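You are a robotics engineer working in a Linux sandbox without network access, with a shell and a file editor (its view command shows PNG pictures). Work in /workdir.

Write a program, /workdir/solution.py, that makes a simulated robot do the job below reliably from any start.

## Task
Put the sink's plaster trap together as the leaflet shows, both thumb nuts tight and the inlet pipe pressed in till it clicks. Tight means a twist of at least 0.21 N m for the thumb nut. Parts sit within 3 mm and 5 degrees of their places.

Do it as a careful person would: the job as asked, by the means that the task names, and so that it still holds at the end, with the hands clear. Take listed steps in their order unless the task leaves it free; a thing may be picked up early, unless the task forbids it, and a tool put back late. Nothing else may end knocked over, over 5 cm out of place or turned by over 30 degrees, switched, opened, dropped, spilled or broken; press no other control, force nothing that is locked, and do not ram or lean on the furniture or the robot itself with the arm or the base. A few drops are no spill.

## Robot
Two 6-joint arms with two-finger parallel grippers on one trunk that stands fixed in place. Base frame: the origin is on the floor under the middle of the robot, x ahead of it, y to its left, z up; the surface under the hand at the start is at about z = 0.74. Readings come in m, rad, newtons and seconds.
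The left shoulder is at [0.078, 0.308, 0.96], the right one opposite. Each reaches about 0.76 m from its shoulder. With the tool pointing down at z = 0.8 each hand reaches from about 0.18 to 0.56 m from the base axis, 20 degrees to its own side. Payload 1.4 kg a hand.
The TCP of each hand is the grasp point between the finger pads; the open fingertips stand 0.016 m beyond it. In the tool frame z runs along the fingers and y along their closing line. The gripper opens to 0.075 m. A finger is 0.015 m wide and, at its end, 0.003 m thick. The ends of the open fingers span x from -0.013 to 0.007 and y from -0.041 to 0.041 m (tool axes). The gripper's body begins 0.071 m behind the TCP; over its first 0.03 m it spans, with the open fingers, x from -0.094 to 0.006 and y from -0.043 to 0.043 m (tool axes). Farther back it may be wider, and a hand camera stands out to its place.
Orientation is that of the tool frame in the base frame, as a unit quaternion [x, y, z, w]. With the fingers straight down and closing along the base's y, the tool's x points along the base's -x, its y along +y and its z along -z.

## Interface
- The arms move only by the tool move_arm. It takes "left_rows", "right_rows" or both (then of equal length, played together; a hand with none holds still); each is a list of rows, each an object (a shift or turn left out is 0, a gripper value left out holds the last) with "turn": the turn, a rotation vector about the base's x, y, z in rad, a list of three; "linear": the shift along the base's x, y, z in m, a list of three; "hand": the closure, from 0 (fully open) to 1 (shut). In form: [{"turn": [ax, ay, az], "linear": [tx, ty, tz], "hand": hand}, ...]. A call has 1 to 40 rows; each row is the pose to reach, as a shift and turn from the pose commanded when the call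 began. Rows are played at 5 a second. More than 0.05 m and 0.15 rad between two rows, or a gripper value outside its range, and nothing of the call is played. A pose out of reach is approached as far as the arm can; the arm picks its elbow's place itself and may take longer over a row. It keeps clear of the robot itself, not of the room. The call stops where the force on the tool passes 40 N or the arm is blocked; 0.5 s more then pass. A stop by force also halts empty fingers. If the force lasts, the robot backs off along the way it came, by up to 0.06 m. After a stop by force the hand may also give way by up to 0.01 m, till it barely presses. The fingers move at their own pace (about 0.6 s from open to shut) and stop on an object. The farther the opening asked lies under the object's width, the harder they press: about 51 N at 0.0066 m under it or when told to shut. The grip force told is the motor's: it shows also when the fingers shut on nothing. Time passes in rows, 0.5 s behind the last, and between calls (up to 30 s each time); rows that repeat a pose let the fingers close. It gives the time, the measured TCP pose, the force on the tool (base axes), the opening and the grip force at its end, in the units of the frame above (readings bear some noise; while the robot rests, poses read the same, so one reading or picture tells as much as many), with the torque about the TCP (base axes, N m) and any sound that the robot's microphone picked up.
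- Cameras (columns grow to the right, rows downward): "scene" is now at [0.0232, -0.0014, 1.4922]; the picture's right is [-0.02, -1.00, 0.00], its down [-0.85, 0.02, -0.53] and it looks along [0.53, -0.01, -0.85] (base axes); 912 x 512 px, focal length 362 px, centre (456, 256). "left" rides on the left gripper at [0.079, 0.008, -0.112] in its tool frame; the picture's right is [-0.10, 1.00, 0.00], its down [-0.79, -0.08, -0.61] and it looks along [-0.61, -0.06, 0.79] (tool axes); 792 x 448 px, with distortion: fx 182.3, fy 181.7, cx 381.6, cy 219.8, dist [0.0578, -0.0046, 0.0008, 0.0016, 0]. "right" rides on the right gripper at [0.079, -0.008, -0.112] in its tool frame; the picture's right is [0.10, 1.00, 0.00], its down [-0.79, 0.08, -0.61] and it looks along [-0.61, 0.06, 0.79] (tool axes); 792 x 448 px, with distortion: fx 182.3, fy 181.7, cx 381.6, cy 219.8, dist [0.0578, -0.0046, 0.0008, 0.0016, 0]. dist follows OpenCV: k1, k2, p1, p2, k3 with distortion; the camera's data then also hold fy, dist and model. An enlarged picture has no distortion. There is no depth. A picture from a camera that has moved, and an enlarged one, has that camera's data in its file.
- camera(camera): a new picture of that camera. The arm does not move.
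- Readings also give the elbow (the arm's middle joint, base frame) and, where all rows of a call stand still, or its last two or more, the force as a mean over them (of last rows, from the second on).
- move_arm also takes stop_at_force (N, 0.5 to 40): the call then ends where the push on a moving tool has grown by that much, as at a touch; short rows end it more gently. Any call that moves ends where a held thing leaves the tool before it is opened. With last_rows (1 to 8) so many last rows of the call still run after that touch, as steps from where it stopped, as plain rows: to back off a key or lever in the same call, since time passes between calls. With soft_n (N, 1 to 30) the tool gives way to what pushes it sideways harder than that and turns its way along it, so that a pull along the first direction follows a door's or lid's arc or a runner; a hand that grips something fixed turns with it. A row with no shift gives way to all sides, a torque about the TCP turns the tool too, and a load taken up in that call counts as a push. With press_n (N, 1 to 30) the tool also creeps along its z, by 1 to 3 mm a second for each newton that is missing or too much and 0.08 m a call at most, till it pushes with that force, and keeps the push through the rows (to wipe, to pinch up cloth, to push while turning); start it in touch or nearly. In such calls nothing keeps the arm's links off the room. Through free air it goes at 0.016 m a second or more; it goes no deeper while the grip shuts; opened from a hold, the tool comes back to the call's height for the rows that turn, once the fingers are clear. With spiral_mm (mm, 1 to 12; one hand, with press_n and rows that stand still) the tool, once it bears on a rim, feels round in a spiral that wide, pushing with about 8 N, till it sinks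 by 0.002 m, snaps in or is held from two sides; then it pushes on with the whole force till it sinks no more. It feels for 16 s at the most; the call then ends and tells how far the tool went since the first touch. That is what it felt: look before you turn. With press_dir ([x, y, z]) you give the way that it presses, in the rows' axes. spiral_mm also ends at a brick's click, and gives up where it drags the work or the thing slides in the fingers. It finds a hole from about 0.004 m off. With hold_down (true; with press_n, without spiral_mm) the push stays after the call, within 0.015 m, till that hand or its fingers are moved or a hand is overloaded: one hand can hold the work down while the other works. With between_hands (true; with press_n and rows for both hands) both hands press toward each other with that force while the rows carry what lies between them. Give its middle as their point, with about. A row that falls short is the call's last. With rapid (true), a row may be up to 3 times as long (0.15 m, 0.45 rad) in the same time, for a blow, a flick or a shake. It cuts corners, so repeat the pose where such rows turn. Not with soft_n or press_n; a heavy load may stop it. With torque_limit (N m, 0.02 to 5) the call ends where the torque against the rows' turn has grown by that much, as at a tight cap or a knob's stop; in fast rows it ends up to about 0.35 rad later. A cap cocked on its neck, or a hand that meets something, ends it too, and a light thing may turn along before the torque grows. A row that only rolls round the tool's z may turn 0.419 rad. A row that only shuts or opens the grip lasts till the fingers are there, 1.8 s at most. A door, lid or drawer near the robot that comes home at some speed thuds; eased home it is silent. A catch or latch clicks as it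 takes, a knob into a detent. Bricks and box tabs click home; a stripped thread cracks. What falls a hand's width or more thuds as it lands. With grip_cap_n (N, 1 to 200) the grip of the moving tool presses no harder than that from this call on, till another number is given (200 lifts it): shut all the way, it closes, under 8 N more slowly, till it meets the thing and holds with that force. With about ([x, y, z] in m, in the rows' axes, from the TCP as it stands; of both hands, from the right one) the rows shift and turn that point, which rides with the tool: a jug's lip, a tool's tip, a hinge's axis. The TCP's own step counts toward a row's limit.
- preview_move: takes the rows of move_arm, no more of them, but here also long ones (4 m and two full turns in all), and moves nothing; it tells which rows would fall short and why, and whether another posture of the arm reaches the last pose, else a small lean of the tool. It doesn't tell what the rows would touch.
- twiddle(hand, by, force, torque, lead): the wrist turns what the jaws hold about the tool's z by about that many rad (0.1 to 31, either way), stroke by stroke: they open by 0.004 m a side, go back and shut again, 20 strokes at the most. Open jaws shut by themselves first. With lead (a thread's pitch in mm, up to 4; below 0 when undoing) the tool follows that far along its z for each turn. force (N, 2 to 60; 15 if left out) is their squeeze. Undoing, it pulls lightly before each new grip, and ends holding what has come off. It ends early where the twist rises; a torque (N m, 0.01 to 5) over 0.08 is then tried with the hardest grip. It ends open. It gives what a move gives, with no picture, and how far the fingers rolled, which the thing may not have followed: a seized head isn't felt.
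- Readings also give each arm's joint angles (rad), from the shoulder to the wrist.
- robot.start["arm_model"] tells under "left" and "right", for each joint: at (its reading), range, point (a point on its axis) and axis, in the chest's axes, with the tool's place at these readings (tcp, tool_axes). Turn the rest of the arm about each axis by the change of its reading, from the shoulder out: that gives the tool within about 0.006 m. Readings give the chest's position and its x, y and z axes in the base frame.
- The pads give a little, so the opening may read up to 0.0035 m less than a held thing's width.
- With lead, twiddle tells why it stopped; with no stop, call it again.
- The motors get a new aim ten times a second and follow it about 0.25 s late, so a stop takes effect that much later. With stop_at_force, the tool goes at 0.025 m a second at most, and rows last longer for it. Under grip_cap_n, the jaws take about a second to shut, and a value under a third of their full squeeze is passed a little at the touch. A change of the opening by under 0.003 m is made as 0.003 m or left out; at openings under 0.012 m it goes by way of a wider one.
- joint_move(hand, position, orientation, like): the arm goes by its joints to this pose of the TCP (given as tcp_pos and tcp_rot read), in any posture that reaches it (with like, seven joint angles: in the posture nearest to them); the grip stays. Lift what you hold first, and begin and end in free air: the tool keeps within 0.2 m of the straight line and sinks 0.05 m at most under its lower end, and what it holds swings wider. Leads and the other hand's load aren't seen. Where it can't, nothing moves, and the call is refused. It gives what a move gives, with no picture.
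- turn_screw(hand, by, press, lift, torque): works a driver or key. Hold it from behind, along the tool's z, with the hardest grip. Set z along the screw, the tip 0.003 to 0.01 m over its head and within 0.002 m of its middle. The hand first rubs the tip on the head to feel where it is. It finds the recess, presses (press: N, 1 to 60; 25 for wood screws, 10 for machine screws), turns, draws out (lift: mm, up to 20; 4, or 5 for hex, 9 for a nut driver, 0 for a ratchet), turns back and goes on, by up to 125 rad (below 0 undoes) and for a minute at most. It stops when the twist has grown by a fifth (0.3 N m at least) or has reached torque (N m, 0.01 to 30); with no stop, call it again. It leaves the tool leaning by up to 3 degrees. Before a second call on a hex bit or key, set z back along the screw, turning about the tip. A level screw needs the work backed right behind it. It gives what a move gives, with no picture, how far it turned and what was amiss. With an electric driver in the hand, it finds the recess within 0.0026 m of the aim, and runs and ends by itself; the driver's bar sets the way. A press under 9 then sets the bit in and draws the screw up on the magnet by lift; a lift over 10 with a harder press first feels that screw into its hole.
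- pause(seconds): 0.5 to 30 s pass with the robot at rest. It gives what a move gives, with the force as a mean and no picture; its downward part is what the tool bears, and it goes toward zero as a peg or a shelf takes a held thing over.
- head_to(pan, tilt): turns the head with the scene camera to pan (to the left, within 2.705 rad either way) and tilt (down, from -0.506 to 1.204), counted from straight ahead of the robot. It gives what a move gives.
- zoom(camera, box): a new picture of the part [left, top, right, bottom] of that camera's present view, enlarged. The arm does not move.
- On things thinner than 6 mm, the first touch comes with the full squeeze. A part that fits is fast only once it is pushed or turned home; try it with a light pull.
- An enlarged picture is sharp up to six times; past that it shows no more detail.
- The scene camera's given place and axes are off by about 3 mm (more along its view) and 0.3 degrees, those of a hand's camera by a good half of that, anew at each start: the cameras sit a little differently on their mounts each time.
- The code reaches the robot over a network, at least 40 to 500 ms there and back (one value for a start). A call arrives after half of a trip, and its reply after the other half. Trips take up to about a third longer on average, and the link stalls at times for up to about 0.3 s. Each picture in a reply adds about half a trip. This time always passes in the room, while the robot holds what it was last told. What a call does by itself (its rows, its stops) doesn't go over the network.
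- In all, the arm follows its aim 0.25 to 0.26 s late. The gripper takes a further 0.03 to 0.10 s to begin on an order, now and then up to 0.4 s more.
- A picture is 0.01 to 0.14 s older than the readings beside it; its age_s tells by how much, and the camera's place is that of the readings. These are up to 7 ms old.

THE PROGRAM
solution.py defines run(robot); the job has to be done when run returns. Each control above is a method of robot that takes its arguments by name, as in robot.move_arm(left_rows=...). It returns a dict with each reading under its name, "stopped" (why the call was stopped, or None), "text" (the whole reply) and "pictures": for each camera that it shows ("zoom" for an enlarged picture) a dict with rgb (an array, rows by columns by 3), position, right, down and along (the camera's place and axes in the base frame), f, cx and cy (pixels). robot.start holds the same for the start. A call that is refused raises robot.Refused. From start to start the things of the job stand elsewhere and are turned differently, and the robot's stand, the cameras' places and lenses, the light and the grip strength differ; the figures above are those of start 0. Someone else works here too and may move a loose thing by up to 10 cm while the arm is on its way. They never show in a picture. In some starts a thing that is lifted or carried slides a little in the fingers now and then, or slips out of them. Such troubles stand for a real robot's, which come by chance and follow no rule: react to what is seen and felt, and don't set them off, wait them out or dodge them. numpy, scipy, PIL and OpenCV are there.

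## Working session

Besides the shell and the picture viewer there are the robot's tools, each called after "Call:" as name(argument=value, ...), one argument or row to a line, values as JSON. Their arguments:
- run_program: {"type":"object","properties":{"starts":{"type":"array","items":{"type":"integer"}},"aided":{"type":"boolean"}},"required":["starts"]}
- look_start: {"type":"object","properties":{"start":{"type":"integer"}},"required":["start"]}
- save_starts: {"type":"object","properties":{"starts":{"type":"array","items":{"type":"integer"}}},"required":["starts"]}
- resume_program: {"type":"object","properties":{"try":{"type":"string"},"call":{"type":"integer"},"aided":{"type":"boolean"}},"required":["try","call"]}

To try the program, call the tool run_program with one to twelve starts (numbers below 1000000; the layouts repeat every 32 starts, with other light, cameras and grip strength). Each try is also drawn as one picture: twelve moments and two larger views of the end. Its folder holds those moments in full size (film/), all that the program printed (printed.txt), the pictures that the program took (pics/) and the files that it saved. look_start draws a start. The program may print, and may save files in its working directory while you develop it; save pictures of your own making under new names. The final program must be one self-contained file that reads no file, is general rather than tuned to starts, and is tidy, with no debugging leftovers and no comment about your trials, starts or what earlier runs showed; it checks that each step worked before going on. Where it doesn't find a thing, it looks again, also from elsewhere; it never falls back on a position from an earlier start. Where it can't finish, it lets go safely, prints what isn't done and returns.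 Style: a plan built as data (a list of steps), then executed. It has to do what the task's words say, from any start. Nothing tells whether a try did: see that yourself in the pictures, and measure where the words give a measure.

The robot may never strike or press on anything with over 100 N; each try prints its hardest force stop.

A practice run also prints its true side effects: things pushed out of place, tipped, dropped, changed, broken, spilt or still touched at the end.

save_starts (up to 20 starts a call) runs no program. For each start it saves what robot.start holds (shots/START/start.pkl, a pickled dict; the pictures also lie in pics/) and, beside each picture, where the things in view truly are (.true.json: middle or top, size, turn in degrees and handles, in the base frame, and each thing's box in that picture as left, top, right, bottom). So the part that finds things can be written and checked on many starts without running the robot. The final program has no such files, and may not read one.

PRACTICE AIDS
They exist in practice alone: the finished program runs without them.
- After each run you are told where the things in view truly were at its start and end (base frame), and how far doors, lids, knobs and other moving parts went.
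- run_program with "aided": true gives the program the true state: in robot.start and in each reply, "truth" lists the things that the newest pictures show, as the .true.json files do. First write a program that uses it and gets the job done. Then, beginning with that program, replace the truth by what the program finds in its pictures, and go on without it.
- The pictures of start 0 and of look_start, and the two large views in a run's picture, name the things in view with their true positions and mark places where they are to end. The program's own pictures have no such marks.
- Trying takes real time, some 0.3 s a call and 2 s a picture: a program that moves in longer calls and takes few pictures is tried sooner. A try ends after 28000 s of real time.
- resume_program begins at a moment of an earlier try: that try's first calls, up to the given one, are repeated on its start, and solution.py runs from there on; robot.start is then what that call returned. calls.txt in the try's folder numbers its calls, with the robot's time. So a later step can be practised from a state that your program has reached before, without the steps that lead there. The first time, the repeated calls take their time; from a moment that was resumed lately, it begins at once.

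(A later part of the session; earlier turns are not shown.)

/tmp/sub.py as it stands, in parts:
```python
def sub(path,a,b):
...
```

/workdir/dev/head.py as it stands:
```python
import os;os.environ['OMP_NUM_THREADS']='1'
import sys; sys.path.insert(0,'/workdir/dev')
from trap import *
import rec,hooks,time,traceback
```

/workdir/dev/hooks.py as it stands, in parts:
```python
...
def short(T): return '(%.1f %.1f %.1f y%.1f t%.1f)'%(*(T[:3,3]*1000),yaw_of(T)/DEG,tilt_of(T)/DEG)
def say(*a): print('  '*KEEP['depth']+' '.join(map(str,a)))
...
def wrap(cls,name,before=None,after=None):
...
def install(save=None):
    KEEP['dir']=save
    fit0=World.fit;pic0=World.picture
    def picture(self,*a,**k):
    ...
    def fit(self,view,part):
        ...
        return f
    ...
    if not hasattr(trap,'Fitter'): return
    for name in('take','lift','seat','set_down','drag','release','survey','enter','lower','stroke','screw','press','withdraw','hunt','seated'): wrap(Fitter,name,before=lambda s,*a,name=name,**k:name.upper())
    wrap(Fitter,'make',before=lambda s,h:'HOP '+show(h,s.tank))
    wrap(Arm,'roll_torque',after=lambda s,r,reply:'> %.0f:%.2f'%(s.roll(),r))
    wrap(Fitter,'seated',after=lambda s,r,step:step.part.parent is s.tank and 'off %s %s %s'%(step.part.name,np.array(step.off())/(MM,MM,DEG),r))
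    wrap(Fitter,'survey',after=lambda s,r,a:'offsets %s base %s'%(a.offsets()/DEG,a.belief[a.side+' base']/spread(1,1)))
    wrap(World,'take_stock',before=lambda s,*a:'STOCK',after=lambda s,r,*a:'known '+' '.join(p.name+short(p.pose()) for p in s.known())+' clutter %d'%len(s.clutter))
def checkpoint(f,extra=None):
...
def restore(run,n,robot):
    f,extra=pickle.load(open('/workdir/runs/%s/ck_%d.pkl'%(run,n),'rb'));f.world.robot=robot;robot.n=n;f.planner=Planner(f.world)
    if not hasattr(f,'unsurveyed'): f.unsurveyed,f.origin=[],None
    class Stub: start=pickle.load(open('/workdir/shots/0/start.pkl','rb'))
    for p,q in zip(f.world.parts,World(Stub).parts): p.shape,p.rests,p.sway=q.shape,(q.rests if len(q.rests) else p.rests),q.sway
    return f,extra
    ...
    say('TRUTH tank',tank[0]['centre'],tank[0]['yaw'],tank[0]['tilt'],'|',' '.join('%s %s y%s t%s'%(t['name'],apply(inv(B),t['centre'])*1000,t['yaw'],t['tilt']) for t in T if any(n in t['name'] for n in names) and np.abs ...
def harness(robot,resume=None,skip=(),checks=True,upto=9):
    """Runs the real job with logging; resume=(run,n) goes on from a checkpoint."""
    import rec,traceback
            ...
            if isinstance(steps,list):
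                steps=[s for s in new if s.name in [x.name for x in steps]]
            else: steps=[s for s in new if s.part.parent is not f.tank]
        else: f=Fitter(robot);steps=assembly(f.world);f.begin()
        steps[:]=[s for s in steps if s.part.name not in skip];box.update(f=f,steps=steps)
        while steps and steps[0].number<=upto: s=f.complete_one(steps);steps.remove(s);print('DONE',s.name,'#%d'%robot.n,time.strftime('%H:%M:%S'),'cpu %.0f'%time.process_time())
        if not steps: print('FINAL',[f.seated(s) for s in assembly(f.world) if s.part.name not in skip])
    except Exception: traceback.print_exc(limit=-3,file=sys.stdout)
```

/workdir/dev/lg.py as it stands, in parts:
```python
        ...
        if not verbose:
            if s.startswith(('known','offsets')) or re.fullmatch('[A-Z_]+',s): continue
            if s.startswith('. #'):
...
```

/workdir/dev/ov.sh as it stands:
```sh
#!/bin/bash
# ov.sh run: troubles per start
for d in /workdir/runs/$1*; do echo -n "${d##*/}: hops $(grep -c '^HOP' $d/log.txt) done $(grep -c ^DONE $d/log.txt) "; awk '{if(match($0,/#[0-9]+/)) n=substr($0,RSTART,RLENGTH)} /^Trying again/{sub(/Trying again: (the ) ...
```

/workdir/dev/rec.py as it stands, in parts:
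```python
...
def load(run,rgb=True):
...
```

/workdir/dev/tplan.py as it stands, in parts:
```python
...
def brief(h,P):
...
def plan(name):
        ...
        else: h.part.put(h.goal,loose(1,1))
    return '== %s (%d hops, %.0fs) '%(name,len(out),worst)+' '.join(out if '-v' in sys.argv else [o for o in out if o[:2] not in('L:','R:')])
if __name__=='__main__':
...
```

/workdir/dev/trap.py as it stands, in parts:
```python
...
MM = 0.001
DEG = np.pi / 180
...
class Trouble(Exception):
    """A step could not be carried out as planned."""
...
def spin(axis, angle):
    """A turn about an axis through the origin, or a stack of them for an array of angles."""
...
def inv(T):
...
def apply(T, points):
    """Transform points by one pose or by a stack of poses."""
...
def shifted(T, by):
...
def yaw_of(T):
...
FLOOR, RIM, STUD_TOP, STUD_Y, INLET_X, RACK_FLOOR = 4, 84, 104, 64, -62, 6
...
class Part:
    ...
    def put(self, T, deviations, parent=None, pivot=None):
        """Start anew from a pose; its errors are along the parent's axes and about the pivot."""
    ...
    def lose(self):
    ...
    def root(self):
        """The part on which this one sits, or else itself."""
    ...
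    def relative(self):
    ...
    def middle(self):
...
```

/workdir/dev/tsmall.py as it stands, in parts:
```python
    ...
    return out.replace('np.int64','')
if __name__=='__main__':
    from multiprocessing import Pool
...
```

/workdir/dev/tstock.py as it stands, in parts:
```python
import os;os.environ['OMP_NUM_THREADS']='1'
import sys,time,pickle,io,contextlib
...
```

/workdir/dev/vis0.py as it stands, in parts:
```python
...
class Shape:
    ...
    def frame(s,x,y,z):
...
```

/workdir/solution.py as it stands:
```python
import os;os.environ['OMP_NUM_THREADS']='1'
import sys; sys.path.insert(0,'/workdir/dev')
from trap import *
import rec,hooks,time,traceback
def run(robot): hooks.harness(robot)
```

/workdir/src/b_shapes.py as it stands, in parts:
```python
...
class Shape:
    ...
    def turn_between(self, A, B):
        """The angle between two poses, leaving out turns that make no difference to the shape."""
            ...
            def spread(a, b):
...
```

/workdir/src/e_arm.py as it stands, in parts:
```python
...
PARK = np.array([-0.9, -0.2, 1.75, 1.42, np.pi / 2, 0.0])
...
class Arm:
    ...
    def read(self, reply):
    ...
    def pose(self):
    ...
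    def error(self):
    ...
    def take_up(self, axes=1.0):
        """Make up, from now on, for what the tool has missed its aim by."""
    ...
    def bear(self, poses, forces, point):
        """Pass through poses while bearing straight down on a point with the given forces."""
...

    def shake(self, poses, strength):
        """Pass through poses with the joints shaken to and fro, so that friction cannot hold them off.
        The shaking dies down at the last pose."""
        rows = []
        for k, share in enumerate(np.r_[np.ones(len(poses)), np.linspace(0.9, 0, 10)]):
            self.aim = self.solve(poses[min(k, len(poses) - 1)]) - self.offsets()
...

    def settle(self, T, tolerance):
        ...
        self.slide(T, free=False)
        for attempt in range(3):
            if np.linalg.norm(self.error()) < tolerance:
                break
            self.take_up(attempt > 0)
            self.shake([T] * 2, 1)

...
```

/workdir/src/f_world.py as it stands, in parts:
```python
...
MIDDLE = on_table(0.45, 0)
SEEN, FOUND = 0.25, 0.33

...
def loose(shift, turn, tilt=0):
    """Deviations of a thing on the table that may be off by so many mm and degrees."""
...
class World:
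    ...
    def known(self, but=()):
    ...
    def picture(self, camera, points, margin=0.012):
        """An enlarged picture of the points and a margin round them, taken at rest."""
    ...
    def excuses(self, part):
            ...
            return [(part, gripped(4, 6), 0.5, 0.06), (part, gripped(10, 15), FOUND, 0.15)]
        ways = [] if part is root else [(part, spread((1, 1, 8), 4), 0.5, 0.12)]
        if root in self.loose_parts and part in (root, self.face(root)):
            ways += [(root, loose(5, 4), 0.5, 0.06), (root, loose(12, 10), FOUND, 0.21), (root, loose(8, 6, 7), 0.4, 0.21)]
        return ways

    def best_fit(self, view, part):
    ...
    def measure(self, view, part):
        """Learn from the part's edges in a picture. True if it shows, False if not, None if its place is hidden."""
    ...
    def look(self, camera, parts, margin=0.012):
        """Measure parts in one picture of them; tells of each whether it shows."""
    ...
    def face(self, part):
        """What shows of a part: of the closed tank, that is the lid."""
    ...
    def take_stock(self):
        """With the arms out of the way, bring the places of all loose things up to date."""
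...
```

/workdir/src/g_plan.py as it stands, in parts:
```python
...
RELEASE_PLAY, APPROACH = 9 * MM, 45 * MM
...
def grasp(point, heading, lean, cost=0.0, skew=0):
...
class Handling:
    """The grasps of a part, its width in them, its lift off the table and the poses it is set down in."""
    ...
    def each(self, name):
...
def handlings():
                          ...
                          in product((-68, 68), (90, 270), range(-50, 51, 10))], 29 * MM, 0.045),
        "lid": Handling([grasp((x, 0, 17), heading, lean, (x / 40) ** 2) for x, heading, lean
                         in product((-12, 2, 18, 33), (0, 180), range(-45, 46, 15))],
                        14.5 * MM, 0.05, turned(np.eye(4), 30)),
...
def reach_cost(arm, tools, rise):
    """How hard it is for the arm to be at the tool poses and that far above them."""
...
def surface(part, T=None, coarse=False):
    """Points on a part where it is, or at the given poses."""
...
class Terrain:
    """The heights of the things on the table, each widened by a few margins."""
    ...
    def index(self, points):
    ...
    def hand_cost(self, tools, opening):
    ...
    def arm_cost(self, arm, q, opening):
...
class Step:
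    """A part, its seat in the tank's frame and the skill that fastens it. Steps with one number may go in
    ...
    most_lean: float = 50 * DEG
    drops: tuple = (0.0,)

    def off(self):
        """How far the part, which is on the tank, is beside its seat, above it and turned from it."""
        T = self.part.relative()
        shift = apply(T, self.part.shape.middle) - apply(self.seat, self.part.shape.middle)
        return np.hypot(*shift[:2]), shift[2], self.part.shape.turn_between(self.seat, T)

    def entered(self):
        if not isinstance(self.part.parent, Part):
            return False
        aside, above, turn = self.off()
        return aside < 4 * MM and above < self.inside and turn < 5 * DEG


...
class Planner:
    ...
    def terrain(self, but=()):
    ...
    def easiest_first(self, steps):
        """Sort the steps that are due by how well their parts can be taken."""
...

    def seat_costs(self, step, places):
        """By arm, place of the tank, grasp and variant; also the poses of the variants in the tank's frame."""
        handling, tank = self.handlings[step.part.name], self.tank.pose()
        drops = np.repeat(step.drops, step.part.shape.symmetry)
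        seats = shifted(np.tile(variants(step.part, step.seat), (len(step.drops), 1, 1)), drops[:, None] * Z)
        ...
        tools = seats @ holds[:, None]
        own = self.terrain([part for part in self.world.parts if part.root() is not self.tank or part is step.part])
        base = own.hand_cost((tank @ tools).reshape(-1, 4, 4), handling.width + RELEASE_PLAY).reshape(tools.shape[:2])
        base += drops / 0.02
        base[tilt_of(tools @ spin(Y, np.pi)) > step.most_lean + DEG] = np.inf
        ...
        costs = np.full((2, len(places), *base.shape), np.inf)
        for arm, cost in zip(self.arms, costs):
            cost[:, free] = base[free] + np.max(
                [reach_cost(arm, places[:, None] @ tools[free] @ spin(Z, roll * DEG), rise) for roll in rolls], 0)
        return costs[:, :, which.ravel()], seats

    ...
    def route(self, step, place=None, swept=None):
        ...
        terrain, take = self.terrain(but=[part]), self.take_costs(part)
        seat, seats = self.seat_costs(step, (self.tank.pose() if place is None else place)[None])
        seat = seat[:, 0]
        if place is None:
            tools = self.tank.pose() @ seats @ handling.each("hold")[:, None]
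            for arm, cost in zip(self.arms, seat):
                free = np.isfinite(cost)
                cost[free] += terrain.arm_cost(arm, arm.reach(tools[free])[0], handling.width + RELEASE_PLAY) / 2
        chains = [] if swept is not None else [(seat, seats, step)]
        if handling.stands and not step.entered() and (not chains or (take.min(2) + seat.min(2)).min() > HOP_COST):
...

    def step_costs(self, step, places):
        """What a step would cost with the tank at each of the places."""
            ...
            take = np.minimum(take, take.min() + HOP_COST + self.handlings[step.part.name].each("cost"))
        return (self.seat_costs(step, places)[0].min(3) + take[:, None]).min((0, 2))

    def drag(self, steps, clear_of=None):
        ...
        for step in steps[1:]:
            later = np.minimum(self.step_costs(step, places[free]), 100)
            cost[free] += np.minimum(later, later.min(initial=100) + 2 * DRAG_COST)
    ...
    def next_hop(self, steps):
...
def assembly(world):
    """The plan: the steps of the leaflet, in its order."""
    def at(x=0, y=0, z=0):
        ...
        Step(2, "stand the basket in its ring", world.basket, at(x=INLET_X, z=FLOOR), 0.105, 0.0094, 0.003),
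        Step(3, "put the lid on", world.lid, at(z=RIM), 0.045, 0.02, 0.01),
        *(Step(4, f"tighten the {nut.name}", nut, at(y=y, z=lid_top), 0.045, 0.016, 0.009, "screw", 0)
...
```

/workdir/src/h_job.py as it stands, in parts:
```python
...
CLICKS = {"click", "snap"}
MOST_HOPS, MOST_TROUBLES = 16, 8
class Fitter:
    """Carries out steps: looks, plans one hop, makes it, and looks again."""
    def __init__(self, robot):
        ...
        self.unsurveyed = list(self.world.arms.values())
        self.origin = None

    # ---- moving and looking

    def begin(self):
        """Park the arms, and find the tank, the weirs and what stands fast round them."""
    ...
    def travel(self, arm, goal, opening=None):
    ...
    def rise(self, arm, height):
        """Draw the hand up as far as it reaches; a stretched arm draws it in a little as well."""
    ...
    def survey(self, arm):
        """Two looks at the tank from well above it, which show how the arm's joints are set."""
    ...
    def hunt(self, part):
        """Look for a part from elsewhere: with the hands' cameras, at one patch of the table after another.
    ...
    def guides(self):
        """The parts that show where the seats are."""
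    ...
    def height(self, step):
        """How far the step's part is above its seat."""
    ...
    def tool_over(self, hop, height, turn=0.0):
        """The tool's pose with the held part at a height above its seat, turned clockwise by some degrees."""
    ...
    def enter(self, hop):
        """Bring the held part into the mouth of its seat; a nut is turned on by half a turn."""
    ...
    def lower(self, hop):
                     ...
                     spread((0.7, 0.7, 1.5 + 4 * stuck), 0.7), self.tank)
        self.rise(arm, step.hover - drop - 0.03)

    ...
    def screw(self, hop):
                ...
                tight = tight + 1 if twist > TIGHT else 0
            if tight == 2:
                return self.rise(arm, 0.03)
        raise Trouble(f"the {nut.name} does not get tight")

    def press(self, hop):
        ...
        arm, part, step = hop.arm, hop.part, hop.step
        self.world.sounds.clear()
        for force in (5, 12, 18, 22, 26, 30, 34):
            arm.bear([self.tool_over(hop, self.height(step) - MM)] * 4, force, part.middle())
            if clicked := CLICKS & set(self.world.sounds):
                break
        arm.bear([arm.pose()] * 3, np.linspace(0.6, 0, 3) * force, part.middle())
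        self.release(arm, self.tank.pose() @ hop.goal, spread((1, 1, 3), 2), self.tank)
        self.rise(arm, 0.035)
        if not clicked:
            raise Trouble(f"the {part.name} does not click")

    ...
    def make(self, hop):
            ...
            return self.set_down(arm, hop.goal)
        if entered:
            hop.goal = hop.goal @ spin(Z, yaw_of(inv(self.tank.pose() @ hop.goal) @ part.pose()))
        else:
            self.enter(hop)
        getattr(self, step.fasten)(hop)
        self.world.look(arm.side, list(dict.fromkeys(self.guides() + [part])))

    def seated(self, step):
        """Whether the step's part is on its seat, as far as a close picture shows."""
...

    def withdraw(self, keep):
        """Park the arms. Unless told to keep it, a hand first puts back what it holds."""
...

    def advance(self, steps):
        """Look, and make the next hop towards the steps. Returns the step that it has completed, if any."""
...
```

```bash
cd /workdir/dev; python3 - <<'EOF'
from sub import sub
# 1. seated parts
sub('f_world.py','''        ways = [] if part is root else [(part, spread((1, 1, 8), 4), 0.5, 0.12)]
        if root in self.loose_parts and part in (root, self.face(root)):
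            ways += [(root, loose(5, 4), 0.5, 0.06), (root, loose(12, 10), FOUND, 0.21), (root, loose(8, 6, 7), 0.4, 0.21)]
        return ways
''','''        if root in self.loose_parts and part in (root, self.face(root)):
            return [(root, loose(5, 4), 0.5, 0.06), (root, loose(12, 10), FOUND, 0.21), (root, loose(8, 6, 7), 0.4, 0.21)]
        return []
''')
sub('f_world.py','SEEN, FOUND = 0.25, 0.33','GONE, SEEN, FOUND = 0.15, 0.25, 0.33')
sub('g_plan.py','''    drops: tuple = (0.0,)

    def off(self):
        """How far the part, which is on the tank, is beside its seat, above it and turned from it."""
        T = self.part.relative()
        shift = apply(T, self.part.shape.middle) - apply(self.seat, self.part.shape.middle)
        return np.hypot(*shift[:2]), shift[2], self.part.shape.turn_between(self.seat, T)

    def entered(self):
        if not isinstance(self.part.parent, Part):
            return False
        aside, above, turn = self.off()
        return aside < 4 * MM and above < self.inside and turn < 5 * DEG
''','''    drops: tuple = (0.0,)
    done: bool = False

    def entered(self):
        return isinstance(self.part.parent, Part) and (self.part.relative() - self.seat)[2, 3] < self.inside
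''')
sub('h_job.py','''            if tight == 2:
                return self.rise(arm, 0.03)
''','''            if tight == 2:
                step.done = True
                return self.rise(arm, 0.03)
''')
sub('h_job.py','''        self.world.sounds.clear()
        for force in (5, 12, 18, 22, 26, 30, 34):
            arm.bear([self.tool_over(hop, self.height(step) - MM)] * 4, force, part.middle())
            if clicked := CLICKS & set(self.world.sounds):
                break
''','''        for force in (5, 12, 18, 22, 26, 30, 34):
            arm.bear([self.tool_over(hop, self.height(step) - MM)] * 4, force, part.middle())
            step.done = bool(CLICKS & set(self.world.sounds))
            if step.done:
                break
''')
sub('h_job.py','''        if not clicked:
''','''        if not step.done:
''')
sub('h_job.py','''        if entered:
            hop.goal = hop.goal @ spin(Z, yaw_of(inv(self.tank.pose() @ hop.goal) @ part.pose()))
        else:
            self.enter(hop)
        getattr(self, step.fasten)(hop)
        self.world.look(arm.side, list(dict.fromkeys(self.guides() + [part])))
''','''        self.world.sounds.clear()
        if entered:
            hop.goal = hop.goal @ spin(Z, yaw_of(inv(self.tank.pose() @ hop.goal) @ part.pose()))
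        else:
            self.enter(hop)
        getattr(self, step.fasten)(hop)
''')
s=open('../src/h_job.py').read()
a=s.index('    def seated(self, step):');b=s.index('    def withdraw(')
s=s[:a]+'''    def inspect(self, step):
        """See in a close picture how high a part is over its seat, or that it is not there at all."""
        world, part = self.world, step.part
        view = world.picture("scene", surface(self.tank, coarse=True), 0.03)
        for guide in self.guides():
            if guide is not part:
                world.measure(view, guide)
        felt = self.height(step)
        seat = self.tank.pose() @ step.seat @ spin(Z, yaw_of(inv(step.seat) @ part.relative()))

        def support_at(height):
            part.put(shifted(seat, Z * height), spread((0.7, 0.7, 1.2), 0.7), self.tank)
            fit = world.fit(view, part)
            return fit.support if fit and fit.shown > 0.1 else SEEN

        heights = np.r_[felt, np.arange(0, step.mouth + 6 * MM, 3 * MM)]
        if support_at(max(heights, key=lambda height: support_at(height) + 0.15 * (height == felt))) < GONE:
            return part.lose()
        step.done = step.fasten == "lower" and self.height(step) < 3.5 * MM

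'''+s[b:]
a=s.index('    def advance(self, steps):')
s=s[:a]+'''    def review(self, steps):
        """Look at the table and the tank, and strike off the steps that are done."""
        self.world.take_stock()
        if not self.tank.known():
            self.hunt(self.tank)
        for step in list(steps):
            if step.part.parent is self.tank and not step.done:
                self.inspect(step)
            if step.done:
                print(f"Done: {step.name}.")
                steps.remove(step)
                self.hops = self.troubles = 0

    def advance(self, steps):
        """Make the next hop towards the steps that are due; the later ones have a say in where things are put."""
        while self.unsurveyed:
            self.survey(self.unsurveyed[0])
            self.travel(self.unsurveyed.pop(0), PARK)
        self.planner.easiest_first(steps)
        part = steps[0].part
        if not part.known() or (part.parent is None and self.troubles == MOST_TROUBLES // 2):
            self.hunt(part)
        hop = self.planner.next_hop(steps)
        self.planner.failures.append(hop)
        self.make(hop)
        self.planner.failures.pop()
        self.travel(hop.arm, PARK)

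    def carry_out(self, steps):
        """Work till the list of steps is empty, or till one of them has taken too many tries."""
        while steps:
            if self.hops == MOST_HOPS or self.troubles == MOST_TROUBLES:
                raise Trouble("too many tries")
            self.hops += 1
            try:
                self.withdraw(keep=self.troubles % 2)
                self.review(steps)
                if steps:
                    self.advance(steps)
            except Trouble as trouble:
                print(f"Trying again: {trouble}.")
                self.troubles += 1


def run(robot):
    fitter = Fitter(robot)
    steps = assembly(fitter.world)
    try:
        fitter.begin()
        fitter.carry_out(steps)
    except (Trouble, robot.Refused) as trouble:
        print(f"Stopping: {trouble}.")
        with suppress(Trouble, robot.Refused):
            fitter.withdraw(keep=False)
    print("Not done: " + "; ".join(step.name for step in steps) if steps else "The trap is put together.")
'''
open('../src/h_job.py','w').write(s)
sub('h_job.py','''        self.origin = None

''','''        self.origin = None
        self.hops = self.troubles = 0

''')
# 6
sub('h_job.py','self.rise(arm, step.hover - drop - 0.03)','self.rise(arm, max(step.hover - drop - 0.03, 0.035))')
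# 5
sub('e_arm.py','''    def shake(self, poses, strength):
        """Pass through poses with the joints shaken to and fro, so that friction cannot hold them off.
        The shaking dies down at the last pose."""
        rows = []
        for k, share in enumerate(np.r_[np.ones(len(poses)), np.linspace(0.9, 0, 10)]):''','''    def shake(self, poses, strength, dying=10):
        """Pass through poses with the joints shaken to and fro, so that friction cannot hold them off.
        The shaking dies down over some rows at the last pose."""
        rows = []
        for k, share in enumerate(np.r_[np.ones(len(poses)), np.linspace(0.9, 0, dying)]):''')
sub('e_arm.py','''        for attempt in range(3):
            if np.linalg.norm(self.error()) < tolerance:
                break
            self.take_up(attempt > 0)
            self.shake([T] * 2, 1)''','''        for attempt in range(5):
            if np.linalg.norm(self.error()) < tolerance + attempt * 0.4 * MM:
                break
            self.take_up(0.5 * (attempt > 0))
            self.shake([T] * 2, 1, 10 + 4 * attempt)''')
# 4
sub('g_plan.py','''        "lid": Handling([grasp((x, 0, 17), heading, lean, (x / 40) ** 2) for x, heading, lean
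                         in product((-12, 2, 18, 33), (0, 180), range(-45, 46, 15))],''','''        "lid": Handling([grasp((x, 0, 17 + abs(lean) / 17), heading, lean, (x / 40) ** 2) for x, heading, lean
                         in product((-12, 2, 18, 33), (0, 180), (-51, -45, -38, -30, -15, 0, 15, 30, 38, 45, 51))],''')
# 3
sub('g_plan.py','''    def seat_costs(self, step, places):
        """By arm, place of the tank, grasp and variant; also the poses of the variants in the tank's frame."""
        handling, tank = self.handlings[step.part.name], self.tank.pose()
''','''    def seat_costs(self, step, places, mind_others):
        """By arm, place of the tank, grasp and variant; also the poses of the variants in the tank's frame.
        What stands round the tank may be left out of account."""
        handling, tank = self.handlings[step.part.name], self.tank.pose()
        opening = handling.width + RELEASE_PLAY
''')
sub('g_plan.py','''        own = self.terrain([part for part in self.world.parts if part.root() is not self.tank or part is step.part])
        base = own.hand_cost((tank @ tools).reshape(-1, 4, 4), handling.width + RELEASE_PLAY).reshape(tools.shape[:2])
''','''        inside = [part for part in self.world.known([step.part]) if part.root() is self.tank]
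        base = Terrain(*map(surface, inside)).hand_cost((tank @ tools).reshape(-1, 4, 4), opening).reshape(tools.shape[:2])
''')
sub('g_plan.py','''        for arm, cost in zip(self.arms, costs):
            cost[:, free] = base[free] + np.max(
                [reach_cost(arm, places[:, None] @ tools[free] @ spin(Z, roll * DEG), rise) for roll in rolls], 0)
        return''','''        placed, others = places[:, None] @ tools[free], mind_others and self.terrain([step.part, *inside])
        for arm, cost in zip(self.arms, costs):
            reach = np.max([reach_cost(arm, placed @ spin(Z, roll * DEG), rise) for roll in rolls], 0)
            if others:
                within = np.isfinite(reach)
                reach[within] += others.arm_cost(arm, arm.reach(placed[within])[0], opening) / 2
            cost[:, free] = base[free] + reach
        return''')
sub('g_plan.py','''        seat, seats = self.seat_costs(step, (self.tank.pose() if place is None else place)[None])
        seat = seat[:, 0]
        if place is None:
            tools = self.tank.pose() @ seats @ handling.each("hold")[:, None]
            for arm, cost in zip(self.arms, seat):
                free = np.isfinite(cost)
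                cost[free] += terrain.arm_cost(arm, arm.reach(tools[free])[0], handling.width + RELEASE_PLAY) / 2
''','''        seat, seats = self.seat_costs(step, (self.tank.pose() if place is None else place)[None], place is None)
        seat = seat[:, 0]
''')
sub('g_plan.py','''    def step_costs(self, step, places):''','''    def step_costs(self, step, places, mind_others=True):''')
sub('g_plan.py','''self.seat_costs(step, places)[0].min(3)''','''self.seat_costs(step, places, mind_others)[0].min(3)''')
sub('g_plan.py','''later = np.minimum(self.step_costs(step, places[free]), 100)''','''later = np.minimum(self.step_costs(step, places[free], False), 100)''')
sub('g_plan.py','''        Step(3, "put the lid on", world.lid, at(z=RIM), 0.045, 0.02, 0.01),''','''        Step(3, "put the lid on", world.lid, at(z=RIM), 0.045, 0.02, 0.01, most_lean=52 * DEG),''')
s=open('hooks.py').read()
s=s.replace("'hunt','seated')","'hunt','inspect')")
s=s.replace("""    wrap(Fitter,'seated',after=lambda s,r,step:step.part.parent is s.tank and 'off %s %s %s'%(step.part.name,np.array(step.off())/(MM,MM,DEG),r))
""","""    wrap(Fitter,'inspect',after=lambda s,r,step:'off %s %s %s'%(step.part.name,step.part.parent is s.tank and round(s.height(step)/MM,1),step.done))
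""")
s=s.replace("""    if not hasattr(f,'unsurveyed'): f.unsurveyed,f.origin=[],None
""","""    if not hasattr(f,'unsurveyed'): f.unsurveyed,f.origin=[],None
    f.hops=f.troubles=0
""")
s=s.replace("""                steps=[s for s in new if s.name in [x.name for x in steps]]
""","""                old={x.name:x for x in steps};steps=[s for s in new if s.name in old]
                for s in steps: s.done=getattr(old[s.name],'done',False)
""")
a=s.index("        while steps and steps[0].number<=upto");b=s.index("    except Exception")
s=s[:a]+"""        advance=Fitter.advance
        def limited(self,steps):
            if steps[0].number>upto or robot.n>most: steps.clear()
            else: say('AT #%d'%robot.n,time.strftime('%H:%M:%S'),'cpu %.0f'%time.process_time());advance(self,steps)
        Fitter.advance=limited
        f.carry_out(steps);print('FINAL #%d'%robot.n)
"""+s[b:]
s=s.replace("checks=True,upto=9)","checks=True,upto=9,most=5000)")
open('hooks.py','w').write(s)
s=open('ov.sh').read().replace("grep -c ^DONE","grep -c ^Done");open('ov.sh','w').write(s)
s=open('lg.py').read().replace("s.startswith(('known','offsets'))","s.startswith(('known','offsets','AT #'))");open('lg.py','w').write(s)
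EOF
python3 build.py; ls /tmp/009*.pkl; time python3 tplan.py -v 1 2 11 5
```

```text
2084 lines
/tmp/009_start1.pkl
/tmp/009_start11.pkl
/tmp/009_start13.pkl
/tmp/009_start2.pkl
/tmp/009_start3.pkl
/tmp/009_start5.pkl
/tmp/009_start7.pkl
/tmp/009_start8.pkl
== 1 (11 hops, 4s) L:lid(0 s35)>335,210,y-90(0 s95) R:tank(20 s68)>355,-60,y-103(20 s24) L:green(20 s120)>seat(20 s37) L:blue(10 s66)>seat(10 s76) L:yellow(20 s95)>seat(20 s50) R:basket(10 s50)>seat(10 s94) L:lid(15 s95)>seat(15 s64) R:first(0 s42)>seat(0 s81) R:second(0 s71)>seat(0 s55) R:pipe(27 s10)>385,-280,up(60 s91) R:pipe(10 s96)>seat(10 s72)
== 2 (12 hops, 4s) L:lid(15 s70)>535,140,y150(15 s48) R:tank(30 s43)>380,30,y121(30 s79) L:yellow(61 skew18 s30)>seat+45(59 s33) L:blue(67 skew27 s27)>seat+30(63 s55) L:green(59 skew33 s-26)>seat+45(59 s12) L:basket(40 s35)>seat(40 s158) L:lid(15 s48)>seat(15 s112) L:second(0 s121)>seat(0 s67) L:first(0 s13)>seat(0 s30) L:pipe(7 s10)>260,-41,ly(7 s30) R:pipe(53 s30)>260,-210,up(30 s44) R:pipe(20 s30)>seat(20 s87)
== 11 (11 hops, 5s) R:tank(10 s70)>355,-90,y-160(10 s137) L:yellow(60 skew18 s17)>seat+30(59 s82) L:blue(57 skew42 s11)>seat+45(59 s126) L:green(65 skew45 s4)>seat+45(66 s44) R:basket(10 s54)>seat(10 s102) L:lid(51 s20)>seat(51 s26) R:second(0 s17)>seat(0 s123) R:first(15 s37)>310,35,up(15 s41) R:first(0 s77)>seat(0 s89) L:pipe(45 s163)>285,35,up(40 s76) R:pipe(10 s46)>seat(10 s79)
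== 5 (11 hops, 5s) L:lid(15 s63)>585,315,y30(15 s40) R:tank(10 s39)>330,-60,y-119(10 s45) L:green(10 s127)>seat(10 s37) L:blue(10 s108)>seat(10 s81) L:yellow(10 s97)>seat(10 s59) R:basket(10 s67)>seat(10 s104) L:lid(15 s40)>seat(15 s79) R:first(0 s85)>seat(0 s63) R:second(0 s36)>seat(0 s87) R:pipe(43 s159)>285,-280,up(40 s45) R:pipe(10 s37)>seat(10 s82)
real	0m51.324s
user	1m23.498s
sys	0m8.086s
```

```bash
cd /workdir/dev; cat > tck.py <<'EOF'
"""tck.py run:ck ...: plans the rest of a job offline from a checkpoint."""
import os;os.environ['OMP_NUM_THREADS']='1'
import sys,time,pickle
from trap import *
import hooks,tplan
def plan(name):
    run,n=name.split(':')
    class R: pass
    f,old=hooks.restore(run,int(n),R());w=f.world;P=f.planner;steps=[s for s in assembly(w) if s.name in [x.name for x in old] and s.part.parent is not w.tank];out=[];worst=0
    while steps and len(out)<30:
        t=time.time();P.easiest_first(steps);s=steps[0]
        if not s.part.known(): out.append('MISSING '+s.part.name);steps.pop(0);continue
        try: h=P.next_hop(steps)
        except Trouble: out.append('NONE '+s.part.name+hooks.short(s.part.pose()));steps.pop(0);continue
        worst=max(worst,time.time()-t);out.append(tplan.brief(h,P))
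        if h.step: h.part.put(w.tank.pose()@s.seat,spread(1,1),w.tank);steps.pop(0)
        else: h.part.put(h.goal,loose(1,1))
    return '== %s (%d hops, %.0fs) '%(name,len(out),worst)+' '.join(out)
if __name__=='__main__':
    from multiprocessing import Pool
    for l in Pool(2).imap(plan,sys.argv[1:]): print(l,flush=True)
EOF
python3 tck.py 034_start43:128 034_start11:112; python3 - <<'EOF'
import pickle,hooks
from trap import *
w=pickle.load(open('/tmp/009_start2.pkl','rb'))
for p in w.weirs: print(p.name,hooks.short(p.pose()),p.sway/DEG)
EOF
```

```text
== 034_start43:128 (8 hops, 4s) R:tank(0 s89)>355,-120,y169(0 s105) R:green(59 skew39 s11)>seat+45(48 s17) R:basket(10 s63)>seat(10 s124) L:lid(51 s16)>seat(51 s19) R:second(0 s21)>seat(0 s113) R:first(0 s58)>seat(0 s94) L:pipe(53 s145)>260,35,up(30 s78) R:pipe(0 s35)>seat(0 s119)
== 034_start11:112 (8 hops, 4s) R:tank(10 s64)>355,-120,y169(10 s78) R:green(57 skew36 s6)>seat+45(48 s15) R:basket(0 s50)>seat(0 s110) L:lid(51 s10)>seat(51 s28) R:second(0 s27)>seat(0 s110) R:first(0 s55)>seat(0 s97) L:pipe(43 s147)>285,-0,up(40 s101) R:pipe(0 s41)>seat(0 s123)
blue weir (691.3 0.5 746.0 y0.1 t1.9) 2.5
yellow weir (650.3 0.1 746.0 y0.5 t0.9) 2.5
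green weir (721.6 0.7 746.3 y0.7 t8.8) 2.5
```

```bash
cd /workdir; cat dev/head.py - > solution.py <<'EOF'
def run(robot): hooks.harness(robot)
EOF
df -h /workdir | tail -1; du -sh runs
```

```text
/dev/vda        252G  6.7G   75G   9% /
5.2G	runs
```

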